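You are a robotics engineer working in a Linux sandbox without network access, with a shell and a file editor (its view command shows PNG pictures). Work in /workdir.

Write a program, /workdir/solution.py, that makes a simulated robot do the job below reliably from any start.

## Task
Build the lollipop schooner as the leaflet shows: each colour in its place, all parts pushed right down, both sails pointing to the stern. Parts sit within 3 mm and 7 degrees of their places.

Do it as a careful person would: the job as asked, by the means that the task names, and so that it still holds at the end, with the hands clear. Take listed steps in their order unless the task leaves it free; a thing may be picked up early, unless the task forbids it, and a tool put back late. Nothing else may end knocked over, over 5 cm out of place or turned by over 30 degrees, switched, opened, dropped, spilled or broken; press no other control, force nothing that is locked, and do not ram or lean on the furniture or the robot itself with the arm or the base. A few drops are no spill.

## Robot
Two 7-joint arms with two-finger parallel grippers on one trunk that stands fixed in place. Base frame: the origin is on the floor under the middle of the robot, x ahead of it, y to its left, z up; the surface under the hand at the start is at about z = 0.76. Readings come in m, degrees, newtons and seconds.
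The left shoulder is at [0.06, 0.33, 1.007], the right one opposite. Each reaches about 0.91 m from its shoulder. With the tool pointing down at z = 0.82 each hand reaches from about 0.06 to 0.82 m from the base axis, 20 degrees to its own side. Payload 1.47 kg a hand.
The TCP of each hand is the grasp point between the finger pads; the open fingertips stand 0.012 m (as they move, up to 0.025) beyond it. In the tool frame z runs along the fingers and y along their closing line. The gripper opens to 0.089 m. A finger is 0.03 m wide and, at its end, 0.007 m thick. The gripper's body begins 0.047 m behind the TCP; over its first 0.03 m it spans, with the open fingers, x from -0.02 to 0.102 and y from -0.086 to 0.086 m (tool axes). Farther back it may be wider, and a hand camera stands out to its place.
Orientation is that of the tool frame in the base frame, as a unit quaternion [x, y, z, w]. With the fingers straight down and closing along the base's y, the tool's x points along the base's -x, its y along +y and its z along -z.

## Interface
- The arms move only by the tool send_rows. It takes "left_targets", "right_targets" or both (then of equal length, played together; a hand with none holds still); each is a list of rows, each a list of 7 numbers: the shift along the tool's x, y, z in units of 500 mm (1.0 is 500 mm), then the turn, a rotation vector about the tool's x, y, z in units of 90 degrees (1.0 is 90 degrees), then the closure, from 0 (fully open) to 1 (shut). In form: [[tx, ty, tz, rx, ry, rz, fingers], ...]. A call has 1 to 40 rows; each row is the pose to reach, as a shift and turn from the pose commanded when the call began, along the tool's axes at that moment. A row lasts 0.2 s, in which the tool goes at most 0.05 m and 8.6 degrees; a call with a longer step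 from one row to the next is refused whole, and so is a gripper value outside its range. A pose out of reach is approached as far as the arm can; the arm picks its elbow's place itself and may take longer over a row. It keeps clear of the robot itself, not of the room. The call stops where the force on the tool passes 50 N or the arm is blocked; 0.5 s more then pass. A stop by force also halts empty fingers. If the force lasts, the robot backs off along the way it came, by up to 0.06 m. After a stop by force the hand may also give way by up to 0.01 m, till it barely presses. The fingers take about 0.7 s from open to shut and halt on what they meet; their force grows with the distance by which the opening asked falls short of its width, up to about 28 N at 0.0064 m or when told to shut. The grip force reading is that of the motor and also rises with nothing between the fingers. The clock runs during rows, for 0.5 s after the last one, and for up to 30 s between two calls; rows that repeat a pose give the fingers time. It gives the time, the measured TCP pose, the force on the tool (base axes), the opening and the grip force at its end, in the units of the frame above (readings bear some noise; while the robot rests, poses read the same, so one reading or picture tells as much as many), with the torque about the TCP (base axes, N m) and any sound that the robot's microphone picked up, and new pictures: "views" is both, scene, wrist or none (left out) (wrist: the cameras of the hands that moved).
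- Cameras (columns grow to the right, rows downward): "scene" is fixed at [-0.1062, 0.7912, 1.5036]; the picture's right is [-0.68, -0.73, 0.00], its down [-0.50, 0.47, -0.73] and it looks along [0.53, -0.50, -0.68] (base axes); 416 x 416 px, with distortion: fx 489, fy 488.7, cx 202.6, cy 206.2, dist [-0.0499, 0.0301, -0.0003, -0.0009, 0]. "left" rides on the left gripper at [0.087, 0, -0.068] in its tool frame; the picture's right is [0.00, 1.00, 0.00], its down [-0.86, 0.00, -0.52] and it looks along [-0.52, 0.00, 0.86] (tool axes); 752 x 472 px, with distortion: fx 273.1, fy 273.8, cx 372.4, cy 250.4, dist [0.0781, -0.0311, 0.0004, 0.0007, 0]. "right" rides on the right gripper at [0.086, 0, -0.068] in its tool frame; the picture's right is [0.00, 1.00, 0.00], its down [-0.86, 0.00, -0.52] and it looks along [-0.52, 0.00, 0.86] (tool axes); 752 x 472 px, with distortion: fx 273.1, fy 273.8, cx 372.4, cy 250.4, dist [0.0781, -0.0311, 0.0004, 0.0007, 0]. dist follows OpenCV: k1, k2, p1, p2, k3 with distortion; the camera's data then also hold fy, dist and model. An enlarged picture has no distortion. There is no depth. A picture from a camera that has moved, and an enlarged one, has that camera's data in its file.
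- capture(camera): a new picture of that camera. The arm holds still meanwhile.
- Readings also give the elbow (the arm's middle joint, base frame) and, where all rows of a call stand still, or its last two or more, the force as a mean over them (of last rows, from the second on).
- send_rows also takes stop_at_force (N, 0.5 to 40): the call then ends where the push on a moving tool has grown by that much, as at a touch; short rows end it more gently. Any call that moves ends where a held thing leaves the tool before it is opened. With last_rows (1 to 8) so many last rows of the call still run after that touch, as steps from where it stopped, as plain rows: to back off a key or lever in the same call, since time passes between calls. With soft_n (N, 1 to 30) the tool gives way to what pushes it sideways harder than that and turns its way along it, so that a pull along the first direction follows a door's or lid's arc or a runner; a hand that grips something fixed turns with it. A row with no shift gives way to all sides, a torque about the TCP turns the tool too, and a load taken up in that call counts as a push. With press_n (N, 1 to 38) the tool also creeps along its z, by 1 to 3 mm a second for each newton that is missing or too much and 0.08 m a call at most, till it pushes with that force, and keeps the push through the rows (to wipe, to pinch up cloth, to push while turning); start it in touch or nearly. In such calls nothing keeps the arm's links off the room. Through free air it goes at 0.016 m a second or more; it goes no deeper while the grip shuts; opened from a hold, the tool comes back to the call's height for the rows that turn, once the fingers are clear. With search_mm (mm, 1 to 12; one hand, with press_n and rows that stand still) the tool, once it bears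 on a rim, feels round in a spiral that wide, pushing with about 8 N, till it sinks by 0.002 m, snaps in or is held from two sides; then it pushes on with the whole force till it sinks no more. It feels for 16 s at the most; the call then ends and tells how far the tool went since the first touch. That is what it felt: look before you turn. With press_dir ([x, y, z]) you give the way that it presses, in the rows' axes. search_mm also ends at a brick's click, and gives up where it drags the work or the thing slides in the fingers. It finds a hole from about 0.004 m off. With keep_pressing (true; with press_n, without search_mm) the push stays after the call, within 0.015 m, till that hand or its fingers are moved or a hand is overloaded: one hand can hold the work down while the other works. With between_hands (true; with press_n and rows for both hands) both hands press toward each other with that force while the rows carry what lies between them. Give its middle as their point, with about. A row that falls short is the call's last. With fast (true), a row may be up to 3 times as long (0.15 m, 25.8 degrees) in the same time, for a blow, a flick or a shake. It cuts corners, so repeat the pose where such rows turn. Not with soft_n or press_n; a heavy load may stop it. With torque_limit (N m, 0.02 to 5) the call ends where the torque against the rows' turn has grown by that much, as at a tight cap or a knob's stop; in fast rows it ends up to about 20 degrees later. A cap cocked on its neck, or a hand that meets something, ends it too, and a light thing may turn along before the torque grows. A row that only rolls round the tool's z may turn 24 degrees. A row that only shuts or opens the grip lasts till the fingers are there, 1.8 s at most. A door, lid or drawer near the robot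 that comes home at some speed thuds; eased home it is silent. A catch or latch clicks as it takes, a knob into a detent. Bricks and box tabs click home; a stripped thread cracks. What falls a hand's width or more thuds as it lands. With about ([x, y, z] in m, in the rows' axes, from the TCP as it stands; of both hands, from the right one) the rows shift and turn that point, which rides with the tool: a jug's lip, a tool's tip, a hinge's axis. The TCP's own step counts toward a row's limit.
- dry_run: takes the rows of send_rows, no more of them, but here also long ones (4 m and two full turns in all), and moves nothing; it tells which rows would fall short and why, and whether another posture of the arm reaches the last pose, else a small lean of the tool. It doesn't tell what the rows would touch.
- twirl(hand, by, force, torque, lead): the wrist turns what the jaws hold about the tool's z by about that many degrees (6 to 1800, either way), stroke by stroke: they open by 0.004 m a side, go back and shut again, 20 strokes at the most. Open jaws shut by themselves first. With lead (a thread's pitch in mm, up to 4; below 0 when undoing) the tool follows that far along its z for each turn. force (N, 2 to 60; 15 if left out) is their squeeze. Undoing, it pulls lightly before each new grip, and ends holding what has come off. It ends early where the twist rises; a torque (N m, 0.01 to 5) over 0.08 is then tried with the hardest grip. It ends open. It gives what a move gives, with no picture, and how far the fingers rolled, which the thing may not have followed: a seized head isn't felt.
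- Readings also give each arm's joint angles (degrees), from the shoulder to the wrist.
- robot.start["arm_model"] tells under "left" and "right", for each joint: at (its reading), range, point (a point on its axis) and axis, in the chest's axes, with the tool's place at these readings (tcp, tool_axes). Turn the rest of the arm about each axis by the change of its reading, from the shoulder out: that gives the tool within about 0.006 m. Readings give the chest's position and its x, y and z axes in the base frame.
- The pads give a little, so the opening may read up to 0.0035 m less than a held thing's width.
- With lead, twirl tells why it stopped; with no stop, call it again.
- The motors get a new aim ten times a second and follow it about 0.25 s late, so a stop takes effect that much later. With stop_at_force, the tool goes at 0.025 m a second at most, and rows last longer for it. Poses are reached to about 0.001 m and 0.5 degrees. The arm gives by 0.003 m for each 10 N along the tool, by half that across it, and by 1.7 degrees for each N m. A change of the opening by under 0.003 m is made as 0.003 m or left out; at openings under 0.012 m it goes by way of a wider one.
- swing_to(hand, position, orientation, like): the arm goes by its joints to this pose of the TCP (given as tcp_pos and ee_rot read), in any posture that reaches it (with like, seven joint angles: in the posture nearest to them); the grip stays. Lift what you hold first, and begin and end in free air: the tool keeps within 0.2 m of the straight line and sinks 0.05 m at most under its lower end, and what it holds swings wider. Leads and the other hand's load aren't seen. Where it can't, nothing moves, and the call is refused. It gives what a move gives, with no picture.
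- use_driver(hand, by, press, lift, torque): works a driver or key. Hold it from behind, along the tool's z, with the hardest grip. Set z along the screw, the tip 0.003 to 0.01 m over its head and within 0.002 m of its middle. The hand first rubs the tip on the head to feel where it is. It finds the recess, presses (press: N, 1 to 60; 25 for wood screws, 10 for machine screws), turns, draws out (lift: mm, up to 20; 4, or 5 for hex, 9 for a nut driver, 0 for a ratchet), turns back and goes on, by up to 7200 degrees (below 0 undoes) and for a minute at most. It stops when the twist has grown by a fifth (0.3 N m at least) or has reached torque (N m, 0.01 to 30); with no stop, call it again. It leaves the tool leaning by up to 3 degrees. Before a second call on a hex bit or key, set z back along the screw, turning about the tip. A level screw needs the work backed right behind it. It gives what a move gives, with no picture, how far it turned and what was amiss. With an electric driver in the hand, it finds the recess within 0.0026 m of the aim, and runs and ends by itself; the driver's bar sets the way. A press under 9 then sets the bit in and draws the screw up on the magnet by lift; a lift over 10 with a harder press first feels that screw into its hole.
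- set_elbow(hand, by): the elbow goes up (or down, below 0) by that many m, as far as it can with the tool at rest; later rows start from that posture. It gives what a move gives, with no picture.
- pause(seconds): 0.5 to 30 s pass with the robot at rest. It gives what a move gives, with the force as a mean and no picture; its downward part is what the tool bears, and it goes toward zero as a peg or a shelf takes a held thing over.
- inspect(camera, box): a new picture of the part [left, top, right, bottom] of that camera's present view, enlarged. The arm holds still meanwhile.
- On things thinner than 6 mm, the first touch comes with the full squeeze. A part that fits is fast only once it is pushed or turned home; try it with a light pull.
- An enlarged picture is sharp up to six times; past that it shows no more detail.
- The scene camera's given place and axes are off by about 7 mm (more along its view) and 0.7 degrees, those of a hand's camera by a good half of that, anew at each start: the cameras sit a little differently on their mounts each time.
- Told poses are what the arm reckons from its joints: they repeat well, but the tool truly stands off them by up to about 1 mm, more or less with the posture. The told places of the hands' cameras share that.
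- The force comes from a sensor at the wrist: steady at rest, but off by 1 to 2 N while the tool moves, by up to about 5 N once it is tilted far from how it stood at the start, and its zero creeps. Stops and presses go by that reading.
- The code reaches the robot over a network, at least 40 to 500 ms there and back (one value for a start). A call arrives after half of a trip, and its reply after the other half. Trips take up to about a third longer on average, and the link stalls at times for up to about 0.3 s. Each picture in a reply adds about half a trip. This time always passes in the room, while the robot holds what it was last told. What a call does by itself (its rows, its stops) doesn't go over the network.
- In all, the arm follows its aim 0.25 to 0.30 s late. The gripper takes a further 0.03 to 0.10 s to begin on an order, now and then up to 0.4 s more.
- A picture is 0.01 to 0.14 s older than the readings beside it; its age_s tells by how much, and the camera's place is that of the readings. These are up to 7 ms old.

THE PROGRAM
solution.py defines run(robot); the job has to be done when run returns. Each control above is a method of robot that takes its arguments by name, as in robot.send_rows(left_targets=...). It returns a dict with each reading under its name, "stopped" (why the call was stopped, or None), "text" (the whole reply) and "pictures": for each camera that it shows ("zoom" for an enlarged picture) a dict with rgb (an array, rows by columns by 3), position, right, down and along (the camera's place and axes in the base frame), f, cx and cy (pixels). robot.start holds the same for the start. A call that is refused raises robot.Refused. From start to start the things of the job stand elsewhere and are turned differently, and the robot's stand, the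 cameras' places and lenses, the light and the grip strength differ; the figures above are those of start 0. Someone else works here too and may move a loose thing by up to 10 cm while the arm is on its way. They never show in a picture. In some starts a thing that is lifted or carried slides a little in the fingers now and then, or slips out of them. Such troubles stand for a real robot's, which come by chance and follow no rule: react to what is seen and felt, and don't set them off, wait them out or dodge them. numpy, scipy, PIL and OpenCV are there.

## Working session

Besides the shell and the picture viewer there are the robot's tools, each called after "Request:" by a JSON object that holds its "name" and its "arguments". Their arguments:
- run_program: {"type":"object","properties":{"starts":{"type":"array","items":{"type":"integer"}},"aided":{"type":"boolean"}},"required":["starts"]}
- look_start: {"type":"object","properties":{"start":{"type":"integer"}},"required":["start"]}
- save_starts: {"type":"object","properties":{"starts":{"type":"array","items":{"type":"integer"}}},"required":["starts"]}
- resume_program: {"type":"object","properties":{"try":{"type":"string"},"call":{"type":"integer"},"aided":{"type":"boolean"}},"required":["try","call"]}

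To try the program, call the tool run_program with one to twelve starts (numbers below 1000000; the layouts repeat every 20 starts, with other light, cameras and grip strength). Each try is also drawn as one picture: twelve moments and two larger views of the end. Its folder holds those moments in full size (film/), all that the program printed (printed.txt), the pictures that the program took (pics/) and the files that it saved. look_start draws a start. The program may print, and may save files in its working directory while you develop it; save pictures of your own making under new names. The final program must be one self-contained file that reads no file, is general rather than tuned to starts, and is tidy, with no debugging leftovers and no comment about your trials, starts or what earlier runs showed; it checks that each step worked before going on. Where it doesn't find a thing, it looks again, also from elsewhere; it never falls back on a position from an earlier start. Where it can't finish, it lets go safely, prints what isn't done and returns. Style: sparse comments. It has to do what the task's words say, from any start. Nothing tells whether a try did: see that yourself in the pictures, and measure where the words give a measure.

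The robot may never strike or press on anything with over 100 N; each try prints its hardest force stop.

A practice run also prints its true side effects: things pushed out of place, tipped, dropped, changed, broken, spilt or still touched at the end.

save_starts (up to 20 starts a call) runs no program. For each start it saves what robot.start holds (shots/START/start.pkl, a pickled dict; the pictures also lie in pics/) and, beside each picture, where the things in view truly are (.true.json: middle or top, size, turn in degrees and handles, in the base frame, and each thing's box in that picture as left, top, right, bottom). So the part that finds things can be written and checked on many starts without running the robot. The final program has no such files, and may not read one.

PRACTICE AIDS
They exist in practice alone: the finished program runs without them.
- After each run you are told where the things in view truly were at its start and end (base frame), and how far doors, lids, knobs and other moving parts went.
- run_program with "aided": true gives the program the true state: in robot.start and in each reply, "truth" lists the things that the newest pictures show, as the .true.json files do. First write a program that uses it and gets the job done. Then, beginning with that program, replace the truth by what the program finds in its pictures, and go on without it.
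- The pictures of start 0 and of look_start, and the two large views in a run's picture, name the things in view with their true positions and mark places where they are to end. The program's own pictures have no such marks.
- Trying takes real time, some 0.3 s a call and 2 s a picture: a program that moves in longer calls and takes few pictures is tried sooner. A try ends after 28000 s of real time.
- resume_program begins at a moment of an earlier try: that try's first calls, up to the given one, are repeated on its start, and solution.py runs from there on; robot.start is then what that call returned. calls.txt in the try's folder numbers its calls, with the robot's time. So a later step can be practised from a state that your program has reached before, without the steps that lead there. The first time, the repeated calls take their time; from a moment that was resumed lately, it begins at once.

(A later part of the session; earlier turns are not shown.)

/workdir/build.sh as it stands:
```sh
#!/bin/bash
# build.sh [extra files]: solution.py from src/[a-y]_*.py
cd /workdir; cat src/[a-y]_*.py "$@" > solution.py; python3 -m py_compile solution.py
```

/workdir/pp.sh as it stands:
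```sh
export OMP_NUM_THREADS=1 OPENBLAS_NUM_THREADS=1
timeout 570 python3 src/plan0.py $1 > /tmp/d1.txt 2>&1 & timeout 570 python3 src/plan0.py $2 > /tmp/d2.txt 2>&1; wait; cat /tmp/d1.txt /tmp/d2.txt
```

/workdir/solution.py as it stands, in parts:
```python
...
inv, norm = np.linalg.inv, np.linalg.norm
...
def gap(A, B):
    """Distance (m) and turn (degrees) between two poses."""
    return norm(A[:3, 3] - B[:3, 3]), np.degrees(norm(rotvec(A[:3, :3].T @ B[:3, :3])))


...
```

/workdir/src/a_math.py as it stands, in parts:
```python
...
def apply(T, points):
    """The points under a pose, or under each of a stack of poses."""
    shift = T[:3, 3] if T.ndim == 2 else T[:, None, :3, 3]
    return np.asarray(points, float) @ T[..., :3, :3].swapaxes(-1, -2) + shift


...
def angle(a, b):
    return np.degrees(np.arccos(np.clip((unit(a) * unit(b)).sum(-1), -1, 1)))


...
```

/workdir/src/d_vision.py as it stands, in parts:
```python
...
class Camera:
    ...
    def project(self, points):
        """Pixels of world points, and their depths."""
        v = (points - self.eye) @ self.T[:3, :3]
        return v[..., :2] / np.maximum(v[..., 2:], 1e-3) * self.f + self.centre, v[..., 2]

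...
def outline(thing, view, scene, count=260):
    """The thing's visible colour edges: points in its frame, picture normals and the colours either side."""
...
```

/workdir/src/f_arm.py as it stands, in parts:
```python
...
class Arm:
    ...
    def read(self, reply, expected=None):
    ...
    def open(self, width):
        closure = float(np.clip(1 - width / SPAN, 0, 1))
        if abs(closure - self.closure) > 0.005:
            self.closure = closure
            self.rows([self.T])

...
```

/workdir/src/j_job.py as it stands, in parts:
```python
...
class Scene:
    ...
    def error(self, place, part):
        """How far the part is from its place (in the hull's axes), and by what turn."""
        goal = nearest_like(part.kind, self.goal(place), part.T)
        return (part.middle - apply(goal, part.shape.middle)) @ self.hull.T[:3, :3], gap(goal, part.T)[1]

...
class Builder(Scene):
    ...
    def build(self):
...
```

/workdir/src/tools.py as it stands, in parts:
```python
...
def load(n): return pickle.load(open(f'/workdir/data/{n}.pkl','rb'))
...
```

```bash
cd /workdir; python3 - <<'E'
import json
d=json.load(open('shots/21/pics/000_scene.true.json'))
for t in d['things']: print(t)
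E
cat src/det.py src/sheet.py src/lg.py; ls runs | tail -5
```

```text
{'name': 'boat hull', 'centre': [0.416, 0.192, 0.789], 'size': [0.298, 0.1, 0.059], 'yaw': 62.0, 'tilt': 0, 'foot_top_z': [0.76, 0.819], 'box': [154, 203, 251, 245]}
{'name': 'mast', 'centre': [0.379, 0.527, 0.867], 'size': [0.016, 0.016, 0.188], 'yaw': -93.0, 'tilt': 0, 'foot_top_z': [0.773, 0.961], 'box': [148, 190, 156, 272]}
{'name': 'red sail', 'centre': [0.519, 0.432, 0.817], 'size': [0.081, 0.018, 0.098], 'yaw': -93.0, 'tilt': 1, 'foot_top_z': [0.768, 0.867], 'box': [107, 213, 129, 262]}
{'name': 'yellow pennant', 'centre': [0.417, 0.597, 0.779], 'size': [0.047, 0.014, 0.021], 'yaw': -124.0, 'tilt': 0, 'foot_top_z': [0.769, 0.79], 'box': [107, 280, 129, 293]}
{'name': 'mast', 'centre': [0.375, 0.452, 0.867], 'size': [0.016, 0.016, 0.188], 'yaw': -93.0, 'tilt': 0, 'foot_top_z': [0.773, 0.961], 'box': [166, 182, 174, 259]}
{'name': 'white sail', 'centre': [0.455, 0.445, 0.817], 'size': [0.101, 0.018, 0.098], 'yaw': -93.0, 'tilt': 1, 'foot_top_z': [0.767, 0.867], 'box': [126, 216, 149, 271]}
{'name': 'blue pennant', 'centre': [0.418, 0.656, 0.77], 'size': [0.047, 0.014, 0.021], 'yaw': -2.0, 'tilt': 0, 'foot_top_z': [0.76, 0.781], 'box': [89, 298, 112, 311]}
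{'name': 'red lollipop', 'centre': [0.576, -0.015, 0.782], 'size': [0.027, 0.026, 0.078], 'yaw': 177.0, 'tilt': 90, 'foot_top_z': [0.769, 0.795], 'box': [172, 196, 183, 206]}
{'name': 'teal lollipop', 'centre': [0.507, -0.091, 0.782], 'size': [0.027, 0.026, 0.078], 'yaw': -170.0, 'tilt': 90, 'foot_top_z': [0.769, 0.795], 'box': [203, 192, 212, 201]}
{'name': 'teal lollipop', 'centre': [0.57, -0.218, 0.778], 'size': [0.027, 0.026, 0.078], 'yaw': 15.0, 'tilt': 80, 'foot_top_z': [0.758, 0.797], 'box': [203, 178, 210, 184]}
{'name': 'red lollipop', 'centre': [0.498, -0.137, 0.778], 'size': [0.027, 0.026, 0.078], 'yaw': -9.0, 'tilt': 80, 'foot_top_z': [0.758, 0.797], 'box': [212, 186, 225, 199]}
{'name': 'white cabin', 'centre': [0.365, -0.151, 0.786], 'size': [0.054, 0.042, 0.035], 'yaw': -90.0, 'tilt': 0, 'foot_top_z': [0.769, 0.804], 'box': [250, 189, 267, 202]}
{'name': 'small lifebuoy', 'centre': [0.463, -0.244, 0.775], 'size': [0.04, 0.038, 0.012], 'yaw': -144.0, 'tilt': 0, 'foot_top_z': [0.769, 0.781], 'box': [232, 185, 241, 191]}
{'name': 'red rudder', 'centre': [0.468, -0.015, 0.775], 'size': [0.054, 0.014, 0.054], 'yaw': 53.0, 'tilt': 84, 'foot_top_z': [0.765, 0.785], 'box': [199, 200, 219, 207]}
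{'name': 'lollipop board', 'centre': [0.462, -0.115, 0.785], 'size': [0.27, 0.24, 0.051], 'yaw': -90.0, 'tilt': 0, 'foot_top_z': [0.76, 0.811], 'box': [172, 179, 274, 215]}
{'name': 'striped menu card', 'centre': [0.677, -0.254, 0.799], 'size': [0.175, 0.1, 0.001], 'yaw': -121.0, 'tilt': 51, 'foot_top_z': [0.76, 0.838], 'box': [155, 159, 205, 191]}
exec(open('/workdir/src/tools.py').read())
LOL=['rudder','cabin','lifebuoy']+['red lollipop','teal lollipop']*2; RIG=['mast','mast','white sail','red sail','blue pennant','yellow pennant']
def setup(n):
    V,F,T=cal_views(n); room=Room(); room.things=list(F); V=[v for v in V if v.name[:3] not in ('fin','lea')]
    room.front=max(front_edge(V[:2],0.76),min(apply(f.T,f.shape.corners)[:,0].min() for f in F[1:])-0.04)
    for a in {v.arm for v in V}: balance_colours(a,V,F)
    map_clutter(room,V)
    return V,F,{NAMES.get(k,k):v for k,v in T.items()},room
def err(t,T):
    u=min(T.get(t.kind,[dict(centre=[0,0,0],tilt=0)]),key=lambda u:norm(t.middle-u['centre']))
    return norm(t.middle-u['centre'])*1e3, angle(t.T[:3,2],Z)-u['tilt']
if __name__=='__main__':
  for n in map(int,sys.argv[1:]):
    V,F,T,room=setup(n); t0=time.time(); s=f'{n}'; out=[]
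    for b,kinds,pre in ((F[1],LOL,'lol'),(F[2],RIG,'rig')):
        W=[v for v in V if v.name[:3]==pre]
        found=Search(room,W,b.T[:3,3],0.25,F).find(kinds)
        fit({t:spread(2,6) for t in found},W,F,(3,2,1.5))
        for t in found:
            e,a=err(t,T); a=a-180*(t.kind=='lifebuoy' and a>150); s+=(f' {t.kind[:2]+t.kind.split()[-1][0]} {t.quality*100:.0f}/{t.support*10:.0f}({e:.0f},{a:.0f})' if e>3.5 or abs(a)>6 or t.support<0.62 or t.quality<0.33 else ''); kinds=list(kinds); kinds.remove(t.kind)
        if kinds: s+=f' MISSING {kinds}'
        out+=found
    print(s,round(time.time()-t0),flush=True)
    pickle.dump([(t.kind,t.T,err(t,T)) for t in out],open(f'/workdir/data/det{n}.pkl','wb'))
import cv2, numpy as np
def sheet(ims, cols, path, scale=1.0, labels=None):
    ims=[cv2.resize(i,None,fx=scale,fy=scale,interpolation=cv2.INTER_AREA) if scale!=1 else i.copy() for i in ims]
    h=max(i.shape[0] for i in ims); w=max(i.shape[1] for i in ims)
    W=np.zeros((h*((len(ims)+cols-1)//cols),w*cols,3),np.uint8)
    for k,i in enumerate(ims):
        if i.ndim==2: i=np.dstack([i]*3)
        i=np.ascontiguousarray(i)
        if labels: cv2.putText(i,str(labels[k]),(3,14),0,0.5,(0,0,0),3);cv2.putText(i,str(labels[k]),(3,14),0,0.5,(0,255,0),1)
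        W[h*(k//cols):h*(k//cols)+i.shape[0],w*(k%cols):w*(k%cols)+i.shape[1]]=i
    cv2.imwrite(path,W[...,::-1],[cv2.IMWRITE_JPEG_QUALITY,92,cv2.IMWRITE_JPEG_SAMPLING_FACTOR,cv2.IMWRITE_JPEG_SAMPLING_FACTOR_444])
import sys,pickle
sys.path.insert(0,'/workdir/src')
from sheet import *
L=pickle.load(open(sys.argv[1]+'/log.pkl','rb'))
if isinstance(L,dict): L=L['log']
if len(sys.argv)>4: L=[l for l in L if any(l['name'].startswith(p) for p in sys.argv[4:])]
sheet([l['pic']['rgb'] for l in L],int(sys.argv[2]),'/workdir/v/a.jpg',float(sys.argv[3]),[l['name'] for l in L])
018_start35
018_start36
018_start37
018_start38
018_start39
```

```bash
cd /workdir; cat > src/zdev.py <<'E'


import pickle, time, traceback, sys, os
np.set_printoptions(precision=1,suppress=True,linewidth=200)
LOGF=open('log.txt','w',buffering=1); DEV=dict(n=0,t=0,depth=0,truth=[],fit=0,t0=time.time(),B=None,cpu=0)
os.makedirs('ov',exist_ok=True)
def log(*a): print(f"{DEV['n']:4d} {DEV['t']:5.0f} "+'  '*DEV['depth']+' '.join(map(str,a)),file=LOGF)
NAMES={'boat hull':'hull','red rudder':'rudder','white cabin':'cabin','small lifebuoy':'lifebuoy'}
class Spy:
    def __init__(s,r): s.r=r; s.start=r.start; s.Refused=r.Refused
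    def __getattr__(s,k):
        def f(**kw):
            DEV['n']+=1
            try: r=getattr(s.r,k)(**kw)
            except s.r.Refused as e: log('REFUSED',k,str(e)[:200]); raise
            DEV['t']=r.get('time',DEV['t'])
            if r.get('truth') and r.get('pictures'): DEV['truth']=r['truth']
            if r.get('stopped') or 'press_n' in kw: log('STOP',k,str(r.get('stopped'))[:150],{a:b for a,b in kw.items() if 'targets' not in a and a not in('like','position','orientation')})
            for key in r:
                if 'sound' in key or 'heard' in key: log('SOUND',r[key])
            return r
        return f
def terr(t):
    c=[u for u in DEV['truth'] if NAMES.get(u['name'],u['name'])==t.kind]
    if not c: return ''
    u=min(c,key=lambda u:norm(t.middle-u['centre']))
    return f"err{(t.middle-u['centre'])*1e3} tilt {angle(t.T[:3,2],Z):.0f}/{u['tilt']}"
def overlay(view,things,scene):
    im=np.clip(view.rgb,0,255).astype('uint8')
    for t in things:
        P,n,c=outline(t,view,scene,2000)
        if len(P):
            for u in np.round(view.project(apply(t.T,P))[0]).astype(int): im[u[1]-1:u[1]+1,u[0]-1:u[0]+1]=(0,255,0)
    return im
_fit=fit
def fit(priors,views,scene,*a,**k):
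    before={t:t.T for t in priors}; _fit(priors,views,scene,*a,**k)
    who=sys._getframe(1).f_code.co_name
    if who=='refit': who=sys._getframe(2).f_code.co_name
    if who=='best': return
    DEV['fit']+=1
    for t in priors:
        d=t.middle-apply(before[t],t.shape.middle)
        log(f"fit{DEV['fit']} {who} {t.kind} sup {t.support:.2f}/{t.lines} moved{d*1e3} {gap(before[t],t.T)[1]:.1f}deg sd{np.sqrt(t.covariance.diagonal()[:3])*1e3} {terr(t)}")
    if who!='look_over':
        sc=list(priors)+[t for t in scene if t not in priors]
        ims=[cv2.resize(overlay(v,list(priors),sc),(752,472)) for v in views[:12]]
        ims+=[0*ims[0]]*(len(ims)%2*(len(ims)>1))
        cv2.imwrite(f"ov/{DEV['fit']:03d}_{who}.jpg",np.vstack([np.hstack(ims[i:i+2]) for i in range(0,len(ims),2)])[...,::-1])
def brief(a):
    if isinstance(a,Thing): return a.kind
    if isinstance(a,Arm): return a.side
    if isinstance(a,Place): return a.name
    if isinstance(a,Choice): return f"{a.arm.side} cost {a.cost:.1f} w{a.width*1e3:.0f} tilts {[round(angle(T[:3,2],-Z)) for T in a.poses]} at{a.tool[:3,3]*1e3}"
    if isinstance(a,(bool,np.bool_,str)) or a is None: return str(a)
    if isinstance(a,(float,int)): return f'{a:.3g}'
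    if isinstance(a,tuple): return ' '.join(map(brief,a))
    if isinstance(a,np.ndarray) and a.shape==(3,): return str(a*1e3)
    return ''
def trace(cls,name):
    f=getattr(cls,name,None)
    if f is None: return
    def g(s,*a,**k):
        if cls is not Arm: DEV['B']=s
        log('>',name,brief(s) if cls is Arm else '',brief(a)); DEV['depth']+=1; c=time.process_time()
        try: r=f(s,*a,**k)
        except Trouble as e:
            if not hasattr(e,'logged'): log('TROUBLE',e); e.logged=1
            raise
        finally: DEV['depth']-=1
        x=''
        if name=='close_on': x=f"width {a[0].width*1e3:.1f}"
        if name=='lower': x=f"left {(a[0].T-a[2])[:3,3]*1e3} F{a[0].force} w{a[0].width*1e3:.1f}"
        if name=='verify' and a[-1] in s.mounted: e=s.error(a[-1],s.mounted[a[-1]]); x=f"{e[0]*1e3} {e[1]:.1f}deg"
        if x or r is not None or time.process_time()-c>8: log('<',name,brief(r),x,f'cpu {time.process_time()-c:.0f}')
        return r
    setattr(cls,name,g)
for n_ in 'survey look_over find_again locate plan pick close_on pass_on insert lower let_go verify see_load recover set_down set_aside nudge settle final_check take_off'.split(): trace(Builder,n_)
trace(Arm,'park')
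def run(robot):
    try:
        B=Builder(Spy(robot))
        if os.path.exists('/workdir/hook.py'): exec(open('/workdir/hook.py').read(),globals(),dict(B=B,robot=robot))
        else: B.build()
    except BaseException: log(traceback.format_exc()); print(traceback.format_exc()[-600:])
    log('END real',round(time.time()-DEV['t0']),'cpu',round(time.process_time()))
    print('calls',DEV['n'],'time',round(DEV['t']),'real',round(time.time()-DEV['t0']),'cpu',round(time.process_time()))
E
./build.sh src/zdev.py; bash pp.sh "20 21 22 23 24 25 26 27 28 29" "30 31 32 33 34 35 36 37 38 39" | sed 's/\[[^]]*\]\]*//g' | cut -c1-260
```

```text
20 rur:R4.5 cac:R0.2 lil:R3.0 mam:L0.1 mam:L0.3 rel:R1.2H tel:NONE t pairs0 at yaw10] tel:R4.3 rel:NONE t pairs0 at yaw10] whs:L0.8 res:L1.1 blp:L1.6 yep:L1.8 25
21 rur:R2.3H cac:L0.3 lil:L2.7 mam:L0.1 mam:L0.1 rel:R5.0 tel:NONE t pairs0 at yaw62] tel:NONE t pairs0 at yaw62] rel:NONE t pairs0 at yaw62] whs:L0.8 res:L0.8 blp:L2.9 yep:L1.8 20
22 rur:R2.2H cac:R1.0 lil:L3.7 mam:L0.1 mam:L0.2 rel:R3.7 tel:R4.4 tel:L1.1H rel:NONE t pairs0 at yaw-102] whs:L0.8 res:L0.7 blp:NONE t pairs0 at yaw-102] yep:L1.9 27
23 rur:NONE t pairs0 at yaw-95] cac:R0.8 lil:L3.4 mam:L0.5 mam:L0.3 rel:NONE t pairs0 at yaw-95] tel:R4.4 tel:R4.3 rel:R1.9H whs:L1.2 res:L1.6 blp:L2.0 yep:NONE t pairs0 at yaw-95] 24
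24 rur:NONE t pairs0 at yaw-92] cac:L1.0 lil:L3.7 mam:L0.3 mam:L0.3 rel:R6.1 tel:R5.7 tel:R3.5 rel:R3.6 whs:L1.0 res:L1.0 blp:L2.0 yep:L1.6 19
25 rur:L5.3 cac:L0.3 lil:R2.7 mam:L0.1 mam:L0.1 rel:R5.7 tel:NONE t pairs0 at yaw5] tel:R5.4 rel:R3.7 whs:L0.6 res:L0.7 blp:NONE t pairs0 at yaw5] yep:L1.6 22
26 rur:NONE t pairs0 at yaw-173] cac:R0.4 lil:R3.2 mam:R0.3 mam:L0.1 rel:R3.7 tel:R4.4 tel:R4.9 rel:NONE t pairs0 at yaw-173] whs:L1.3 res:L0.8 blp:L2.0 yep:L2.1 16
27 rur:L2.3H cac:L0.3 lil:R3.1 mam:L0.1 mam:L0.1 rel:R3.4 tel:R4.0 tel:R3.5 rel:NONE t pairs0 at yaw-112] whs:L0.9 res:L1.0 blp:L1.9 yep:L1.7 16
28 rur:R1.4 cac:R0.5 lil:R3.1 mam:L0.2 mam:L0.1 rel:R2.1H tel:R3.9 tel:NONE t pairs0 at yaw97] rel:NONE t pairs0 at yaw97] whs:L1.8 res:L0.7 blp:L2.6 yep:L3.7 21
29 rur:R1.9H cac:R0.4 lil:L2.9 mam:L0.2 mam:L0.2 rel:NONE t pairs0 at yaw-92] tel:R3.8 tel:NONE t pairs0 at yaw-92] rel:NONE t pairs0 at yaw-92] whs:L0.6 res:L0.7 blp:L1.9 yep:L2.1 20
30 rur:NONE t pairs0 at yaw-92] cac:R0.9 lil:L4.1 mam:L0.1 mam:L0.2 rel:R1.6H tel:L1.4H tel:R6.1 rel:NONE t pairs0 at yaw-92] whs:L0.8 res:L0.7 blp:L1.8 yep:L1.4 39
31 rur:L1.8H cac:R0.7 lil:R4.5 mam:L0.3 mam:L0.2 rel:R3.7 tel:R4.1 tel:NONE t pairs0 at yaw-136] rel:NONE t pairs0 at yaw-136] whs:L1.0 res:L0.8 blp:L1.8 yep:L1.8 22
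32 rur:L2.0H cac:R0.4 lil:L3.3 mam:R0.3 mam:L0.2 rel:R4.9 tel:R4.0 tel:R5.7 rel:R3.8 whs:L0.9 res:L0.8 blp:L2.2 yep:L1.9 18
33 rur:R2.4H cac:L1.3 lil:L4.4 mam:L0.1 mam:L0.2 rel:L1.3H tel:R4.2 tel:R4.3 rel:R4.2 whs:L0.6 res:L0.7 blp:L2.0 yep:L3.0 18
34 rur:R4.0 cac:R0.3 lil:R3.0 mam:L0.1 mam:L0.1 rel:R4.4 tel:R5.2 tel:NONE t pairs0 at yaw102] rel:R0.8H whs:L0.6 res:L0.9 blp:L1.5 yep:L2.0 16
35 rur:NONE t pairs0 at yaw-95] cac:L0.3 lil:L4.1 mam:L0.1 mam:L0.2 rel:R4.3 tel:R3.8 tel:R5.0 rel:R3.8 whs:L0.7 res:L1.0 blp:L1.9 yep:L2.0 14
36 rur:R2.5H cac:R0.4 lil:R3.2 mam:L0.2 mam:L0.2 rel:NONE t pairs0 at yaw-99] tel:R4.5 tel:NONE t pairs0 at yaw-99] rel:NONE t pairs0 at yaw-99] whs:L0.6 res:L0.9 blp:L1.7 yep:NONE t pairs0 at yaw-99] 22
37 rur:L5.2 cac:R0.2 lil:R2.9 mam:L0.2 mam:L0.3 rel:NONE t pairs0 at yaw-44] tel:R1.2H tel:R4.3 rel:NONE t pairs0 at yaw-44] whs:L0.8 res:L1.1 blp:L2.1 yep:L1.6 19
38 rur:L1.7H cac:R0.5 lil:R3.1 mam:L0.3 mam:L0.3 rel:NONE t pairs0 at yaw-91] tel:R4.8 tel:R3.5 rel:R4.5 whs:L1.1 res:L0.9 blp:L2.0 yep:R1.3 19
39 rur:L3.5 cac:R0.7 lil:L4.0 mam:L0.4 mam:L0.3 rel:NONE t pairs0 at yaw-93] tel:R5.2 tel:R4.0 rel:R4.2 whs:L0.9 res:L1.1 blp:L1.7 yep:L2.3 14
```

Request:
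{"name": "run_program", "arguments": {"starts": [32,33], "aided": true}}

```text
start 32: the program ran to its end; ended at 103 s after 45 calls; force stops 0; side effects: boat rudder is still touched; picture: runs/019_start32/film.png
truly, at the start (base frame, m): boat hull middle [0.438, 0.053, 0.789], turned -93.0 degrees; mast middle [0.34, 0.374, 0.867], turned -90.0 degrees; red sail middle [0.485, 0.287, 0.817], turned -90.0 degrees; yellow pennant middle [0.31, 0.467, 0.779], turned 46.0 degrees; mast middle [0.34, 0.299, 0.867], turned -90.0 degrees; white sail middle [0.42, 0.297, 0.817], turned -90.0 degrees; blue pennant middle [0.446, 0.51, 0.77], turned -167.0 degrees; red lollipop middle [0.38, -0.294, 0.778], turned 23.0 degrees; teal lollipop middle [0.424, -0.279, 0.778], turned -171.0 degrees; teal lollipop middle [0.42, -0.335, 0.782], turned -166.0 degrees; red lollipop middle [0.489, -0.291, 0.793], turned -169.0 degrees; white cabin middle [0.312, -0.184, 0.786], turned 11.0 degrees; small lifebuoy middle [0.296, -0.328, 0.775], turned 43.0 degrees; red rudder middle [0.299, -0.385, 0.774], turned 161.0 degrees; rigging board middle [0.41, 0.354, 0.782], turned -90.0 degrees; lollipop board middle [0.388, -0.256, 0.785], turned -91.0 degrees
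truly, at the end (base frame, m): boat hull middle [0.438, 0.053, 0.789], turned -93.0 degrees; mast middle [0.34, 0.374, 0.867], turned -90.0 degrees; red sail middle [0.485, 0.287, 0.817], turned -90.0 degrees; yellow pennant middle [0.31, 0.467, 0.779], turned 46.0 degrees; mast middle [0.34, 0.299, 0.867], turned -90.0 degrees; white sail middle [0.42, 0.297, 0.817], turned -90.0 degrees; blue pennant middle [0.446, 0.51, 0.77], turned -167.0 degrees; red lollipop middle [0.38, -0.294, 0.778], turned 23.0 degrees; teal lollipop middle [0.424, -0.279, 0.778], turned -171.0 degrees; teal lollipop middle [0.42, -0.335, 0.782], turned -166.0 degrees; red lollipop middle [0.489, -0.291, 0.793], turned -169.0 degrees; white cabin middle [0.312, -0.184, 0.786], turned 11.0 degrees; small lifebuoy middle [0.296, -0.328, 0.775], turned 43.0 degrees; red rudder middle [0.299, -0.385, 0.828], turned 162.0 degrees; lollipop board middle [0.388, -0.256, 0.785], turned -91.0 degrees; side plate middle [0.38, -0.69, 0.77], turned -90.0 degrees
Trouble: no clear way for the left arm.
~~~~~~~~~~^^^^^^^^^^^^^
  File "solution.py", line 961, in travel
    raise Trouble(f'no clear way for the {self.side} arm')
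<run_path>.Trouble: no clear way for the left arm

During handling of the above exception, another exception occurred:

Traceback (most recent call last):
  File "solution.py", line 2090, in run
    else: B.build()
          ~~~~~~~^^
  File "solution.py", line 1981, in build
    self.recover()
    ~~~~~~~~~~~~^^
  File "solution.py", line 2072, in g
    try: r=f(s,*a,**k)
           ~^^^^^^^^^^
  File "solution.py", line 1969, in recover
    raise SystemExit
SystemExit

calls 45 time 103 real 104 cpu 29

start 33: the program ran to its end; ended at 119 s after 63 calls; force stops 0; side effects: none; picture: runs/019_start33/film.png
truly, at the start (base frame, m): boat hull middle [0.483, 0.244, 0.789], turned -101.0 degrees; mast middle [0.439, 0.576, 0.867], turned -90.0 degrees; red sail middle [0.585, 0.489, 0.817], turned -90.0 degrees; yellow pennant middle [0.56, 0.699, 0.77], turned 172.0 degrees; mast middle [0.44, 0.501, 0.867], turned -90.0 degrees; white sail middle [0.52, 0.499, 0.817], turned -90.0 degrees; blue pennant middle [0.386, 0.577, 0.779], turned 23.0 degrees; red lollipop middle [0.62, 0.048, 0.782], turned 26.0 degrees; teal lollipop middle [0.543, -0.04, 0.778], turned -10.0 degrees; teal lollipop middle [0.516, -0.121, 0.778], turned 178.0 degrees; red lollipop middle [0.562, -0.098, 0.794], turned -63.0 degrees; white cabin middle [0.415, -0.17, 0.786], turned -80.0 degrees; small lifebuoy middle [0.549, -0.188, 0.775], turned 171.0 degrees; red rudder middle [0.469, -0.233, 0.766], turned 145.0 degrees; lollipop board middle [0.512, -0.065, 0.785], turned -90.0 degrees; rigging board middle [0.509, 0.556, 0.782], turned -90.0 degrees
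truly, at the end (base frame, m): boat hull middle [0.483, 0.244, 0.789], turned -101.0 degrees; mast middle [0.439, 0.576, 0.867], turned -90.0 degrees; red sail middle [0.585, 0.489, 0.817], turned -90.0 degrees; yellow pennant middle [0.56, 0.699, 0.77], turned 172.0 degrees; mast middle [0.44, 0.501, 0.867], turned -90.0 degrees; white sail middle [0.52, 0.499, 0.817], turned -90.0 degrees; blue pennant middle [0.386, 0.577, 0.779], turned 23.0 degrees; red lollipop middle [0.62, 0.048, 0.782], turned 26.0 degrees; teal lollipop middle [0.543, -0.04, 0.778], turned -10.0 degrees; teal lollipop middle [0.516, -0.121, 0.778], turned 178.0 degrees; red lollipop middle [0.562, -0.098, 0.794], turned -63.0 degrees; white cabin middle [0.498, 0.326, 0.827], turned -101.0 degrees; small lifebuoy middle [0.549, -0.188, 0.775], turned 171.0 degrees; rigging board middle [0.509, 0.556, 0.782], turned -90.0 degrees; schooner leaflet middle [0.77, 0.23, 0.893], turned -90.0 degrees; lollipop board middle [0.512, -0.065, 0.785], turned -90.0 degrees
Trouble: no plan.
Trouble: no plan.
Trouble: no plan.
Trouble: no plan.
Trouble: no plan.
Trouble: no plan.
Trouble: no plan.
Trouble: no plan.
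Trouble: no plan.
calls 63 time 118 real 171 cpu 74
```

```bash
cd /workdir; cut -c1-190 runs/019_start32/log.txt | grep -v '^  File\|^    \|^$' | head -70; echo; cut -c1-190 runs/019_start33/log.txt | tail -n +22 | head -50
```

```text
   0     0 > survey  
   8     9   fit1 survey hull sup 0.73/457 moved[-1.5  1.7 -0.2] 0.4deg sd[0.2 0.4 0.2] err[-2.8  7.7  0.3] tilt 0/0
   8     9   fit1 survey lollipop board sup 0.81/339 moved[0.4 8.5 0. ] 0.8deg sd[0.5 0.5 0.2] err[-5.6  4.5  0.6] tilt 0/0
   8     9   fit1 survey rigging board sup 0.78/520 moved[-2.9  3.2  0.1] 0.3deg sd[0.2 0.3 0.2] err[-2.9  9.2  0.6] tilt 0/0
  33    54   fit2 survey hull sup 0.83/2365 moved[ 2.1 -7.7  0.2] 0.1deg sd[0.4 0.3 0.1] err[-0.8  0.   0.6] tilt 0/0
  33    54   fit2 survey lollipop board sup 0.83/1791 moved[ 3.9 -4.2  0.1] 0.2deg sd[0.6 0.3 0.2] 
  33    54   fit2 survey rigging board sup 0.79/1731 moved[ 1.5 -9.  -0.4] 0.3deg sd[0.3 0.3 0.2] err[-1.4  0.2  0.3] tilt 0/0
  33    54   fit3 search cabin sup 0.79/336 moved[-0.2  0.1 -0.3] 0.4deg sd[0.2 0.2 0.5] err[-0.4  0.5  0.2] tilt 2/0
  33    54   fit3 search rudder sup 0.74/325 moved[-0.2 -0.2 -0.7] 0.6deg sd[0.3 0.5 0.6] err[-1.7 -0.5  0.6] tilt 81/80
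  33    54   fit3 search red lollipop sup 0.81/404 moved[ 0.1  0.2 -0.6] 0.8deg sd[0.2 0.3 0.5] err[-1.7 -0.5  0.3] tilt 80/80
  33    54   fit3 search teal lollipop sup 0.79/344 moved[ 0.2  0.1 -0.9] 1.3deg sd[0.2 0.4 0.6] err[-1.6 -0.8  0.1] tilt 90/90
  33    54   fit3 search lifebuoy sup 0.72/300 moved[-0.3 -0.1 -0.6] 0.5deg sd[0.3 0.4 0.6] err[-1.8  0.5  0.5] tilt 2/0
  33    54   fit3 search teal lollipop sup 0.73/339 moved[ 0.2  0.1 -0.6] 0.9deg sd[0.3 0.4 0.7] err[-1.1 -0.6 -0.2] tilt 80/80
  33    54   fit3 search red lollipop sup 0.74/331 moved[ 0.2 -0.1 -0.1] 0.5deg sd[0.3 0.3 0.5] err[-0.6  0.9 -0.1] tilt 49/49
  33    54   fit4 search white sail sup 0.76/789 moved[-0.1 -0.1 -0.6] 0.1deg sd[0.2 0.4 0.6] err[-1.2 -0.5  0.8] tilt 1/1
  33    54   fit4 search mast sup 0.80/395 moved[-0.1  0.  -0.3] 0.5deg sd[0.2 0.4 0.5] err[-1.5 -0.  -0.5] tilt 0/0
  33    54   fit4 search red sail sup 0.76/272 moved[ 0.1 -0.1 -0.5] 0.1deg sd[0.3 0.4 0.7] err[-0.9 -0.4  0.4] tilt 2/1
  33    54   fit4 search blue pennant sup 0.74/193 moved[ 0.1  0.1 -0.1] 0.5deg sd[0.4 0.3 0.8] err[-0.6 -0.1 -0. ] tilt 0/0
  33    54   fit4 search yellow pennant sup 0.69/113 moved[-0.2 -0.1 -0.4] 0.6deg sd[0.6 0.6 0.9] err[-1.2  0.1 -2. ] tilt 6/0
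  33    54   fit4 search mast sup 0.76/279 moved[-0.1 -0.  -0.2] 1.2deg sd[0.2 0.4 0.5] err[-1.5 -0.2 -0.7] tilt 0/0
  33    54 < survey None  cpu 22
  33    54 > plan  rudder rudder
  33    54 < plan  left cost 2.0 w24 tilts [21] at[-29.   21.2 -29.3]  cpu 4
  33    54 > pick  rudder  left cost 2.0 w24 tilts [21] at[-29.   21.2 -29.3]
  34    77   > park right 
  40    89   fit5 pick rudder sup 0.75/169 moved[ 0.8 -0.4 -0.7] 4.0deg sd[0.1 0.1 0.3] err[-0.9 -0.9 -0.1] tilt 84/80
  40    89   > close_on  left rudder  0.024
  42    95   < close_on True width 24.0 cpu 0
  43    98 < pick left  cpu 0
  43    98 > pass_on  left rudder
  44   101   > park right 
  45   103   TROUBLE no clear way for the left arm
  45   103 > recover  
  45   103 Traceback (most recent call last):
<run_path>.Trouble: no clear way for the left arm
During handling of the above exception, another exception occurred:
Traceback (most recent call last):
SystemExit
  45   103 END real 104 cpu 29

  33    45 > plan  rudder rudder
  33    45 < plan  None  cpu 5
  33    45 > plan  cabin cabin
  33    45 < plan  left cost 1.0 w54 tilts [1, 0] at[ 0.   0.  31.7]  cpu 1
  33    45 > pick  cabin  left cost 1.0 w54 tilts [1, 0] at[ 0.   0.  31.7]
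  34    70   > park right 
  40    78   fit5 pick cabin sup 0.76/153 moved[-0.3 -0.  -1. ] 0.7deg sd[0.2 0.1 0.2] err[-0.6 -0.6 -0.6] tilt 1/0
  40    78   > close_on  left cabin  0.054
  42    83   < close_on True width 53.6 cpu 0
  43    86 < pick left  cpu 0
  47    94 > insert  left cabin 
  51   100   > see_load  left  
  51   100     fit6 see_load cabin sup 0.74/415 moved[-0.3 -1.3  1.1] 1.3deg sd[0.1 0.1 0.1] err[1.  0.  0.6] tilt 1/1
  51   100     fit6 see_load hull sup 0.78/312 moved[0.3 0.2 0.5] 0.2deg sd[0.1 0.1 0.1] err[0.4 0.2 1. ] tilt 0/0
  51   100   < see_load True  cpu 0
  51   100   > lower  left cabin  [  -1.9    3.  1000. ] 
  52   103     STOP send_rows stopped in row 8 (left hand): the force on the tool changed by as much as was asked; the commanded pose now lies on the row's line, as far along as th {'stop_at
  52   103   < lower False left [-0.9  0.7  9.7] F[-0.2 -0.1  0.2] w53.6 cpu 0
  57   109   > see_load  left  
  57   109     fit7 see_load cabin sup 0.71/469 moved[0.1 0.  0.1] 0.2deg sd[0.1 0.1 0.1] err[0.8 0.1 0.5] tilt 0/0
  57   109     fit7 see_load hull sup 0.79/302 moved[-0.2  0.2 -0. ] 0.2deg sd[0.1 0.1 0.1] err[0.2 0.3 1. ] tilt 0/0
  57   109   < see_load True  cpu 0
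  57   109   > lower  left cabin  [  -4.8    4.5 1000. ] 
  58   112     STOP send_rows stopped in row 8 (left hand): the force on the tool changed by as much as was asked; the commanded pose now lies on the row's line, as far along as th {'stop_at
  59   115     STOP send_rows stopped in row 3 (left hand): it sank and bears again, or is held from two sides; the commanded pose is now the measured one {'press_n': 8, 'search_mm': 4, 'pre
  59   115   < lower True left [-0.7 -1.6  0.7] F[ 0.5 -0.4 -0.1] w53.6 cpu 0
  59   115 < insert True  cpu 1
  59   115 > let_go  left 0.065
  61   118 > verify  left cabin
  63   118   fit8 verify cabin sup 0.73/508 moved[ 0.  -1.3  1.6] 0.7deg sd[0.1 0.1 0.1] err[ 1.2 -0.4  2.4] tilt 0/0
  63   118   fit8 verify hull sup 0.77/368 moved[ 0.5 -0.3  0.8] 0.2deg sd[0.1 0.1 0.2] err[0.7 0.  1.8] tilt 0/0
  63   118 < verify True [ 1.  -0.1  0.8] 0.6deg cpu 0
  63   118 > plan  rudder rudder
  63   118 < plan  None  cpu 5
  63   118 > recover  
  63   118 > plan  rudder rudder
  63   118 < plan  None  cpu 5
  63   118 > recover  
  63   118 > plan  rudder rudder
  63   118 < plan  None  cpu 5
  63   118 > recover  
  63   118 > plan  rudder rudder
  63   118 < plan  None  cpu 5
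  63   118 > recover  
  63   118 > plan  rudder rudder
  63   118 < plan  None  cpu 5
  63   118 > recover  
  63   118 > plan  rudder rudder
  63   118 < plan  None  cpu 5
  63   118 > recover  
```

```bash
cd /workdir; cat > ov.py <<'E'
import sys,glob,cv2,numpy as np
d=glob.glob(f'/workdir/runs/*{sys.argv[1]}')[0] if not sys.argv[1].startswith('runs') else sys.argv[1]
ims=[cv2.imread(glob.glob(f'{d}/ov/{int(k):03d}_*')[0]) for k in sys.argv[2:]]
ims=[np.pad(i,((0,0),(0,1504-i.shape[1]),(0,0))) for i in ims]
W=np.vstack(ims); s=min(1,1450/W.shape[0]); cv2.imwrite('/workdir/v/a.jpg',cv2.resize(W,None,fx=s,fy=s,interpolation=cv2.INTER_AREA))
E
python3 ov.py 019_start33 6 8
```

```text
(no output)
```

View /workdir/v/a.jpg

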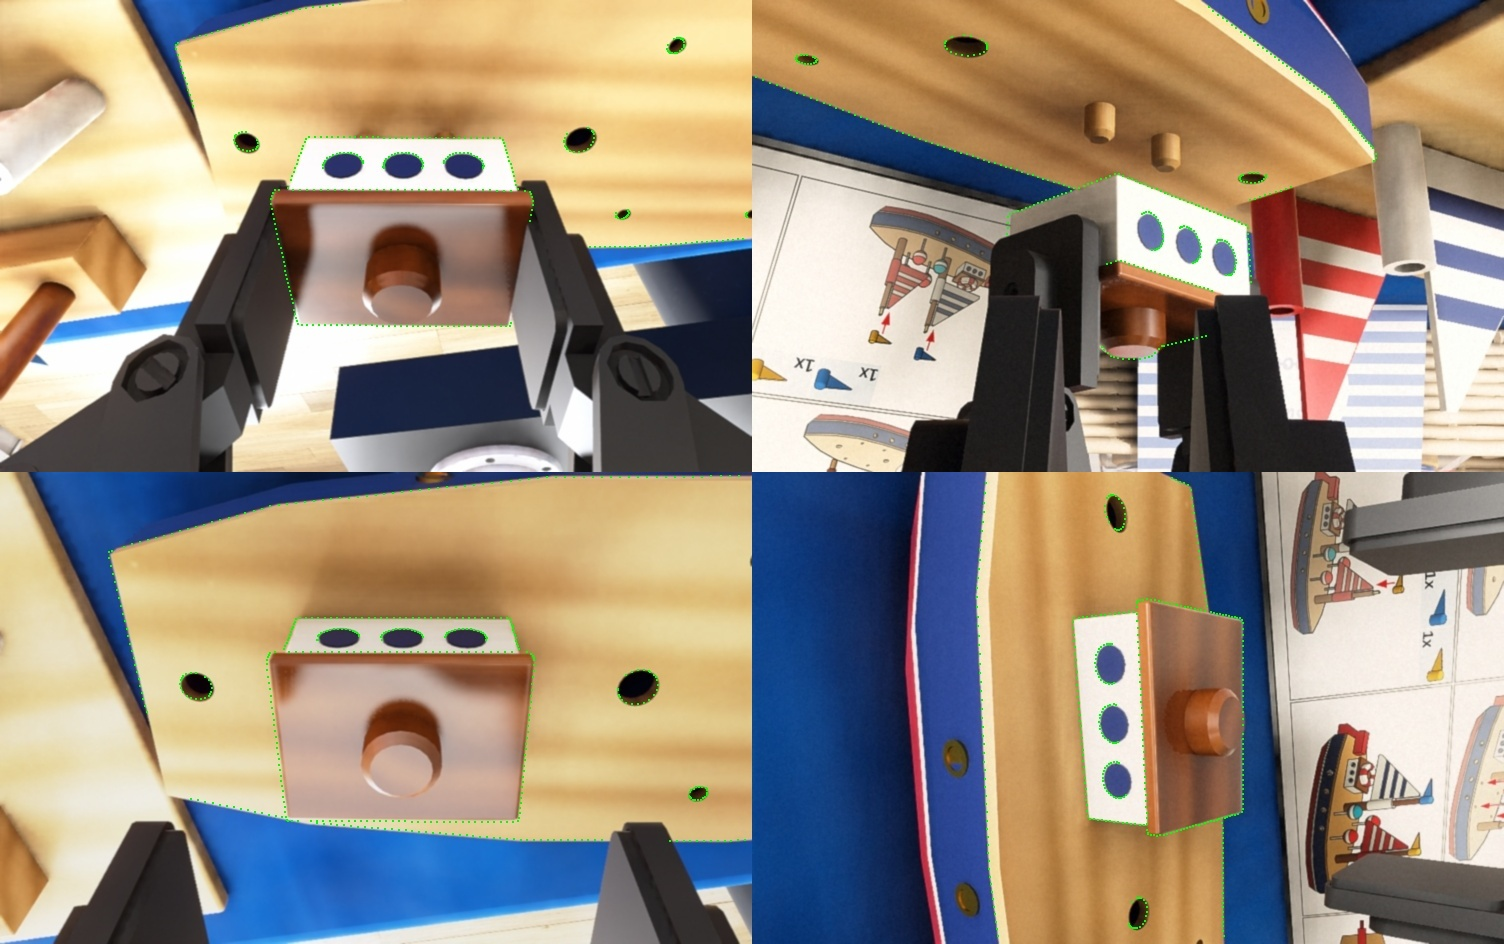

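```bash
cd /workdir; ls runs | head -40 | tr '\n' ' '; grep -il 'lolli\|ball' runs/00*/printed.txt runs/01[0-4]*/printed.txt; for f in runs/00[7-9]*/printed.txt runs/01[0-4]*/printed.txt; do echo "## $f"; grep -i 'ball\|loll' $f | head -12 | cut -c1-220; done
```

```text
002_start0 003_start0 004_start0 006_start6 007_start0 008_start0 009_start0 010_start0 011_start0 012_start0 013_start0 014_start0 015_start20 015_start21 016_start20 016_start25 017_start20 017_start21 017_start22 017_start23 017_start24 017_start25 017_start26 017_start27 017_start28 017_start29 018_start28 018_start30 018_start31 018_start32 018_start33 018_start34 018_start35 018_start36 018_start37 018_start38 018_start39 019_start32 019_start33 runs/002_start0/printed.txt
## runs/007_start0/printed.txt
## runs/008_start0/printed.txt
## runs/009_start0/printed.txt
## runs/010_start0/printed.txt
## runs/011_start0/printed.txt
## runs/012_start0/printed.txt
## runs/013_start0/printed.txt
## runs/014_start0/printed.txt
```

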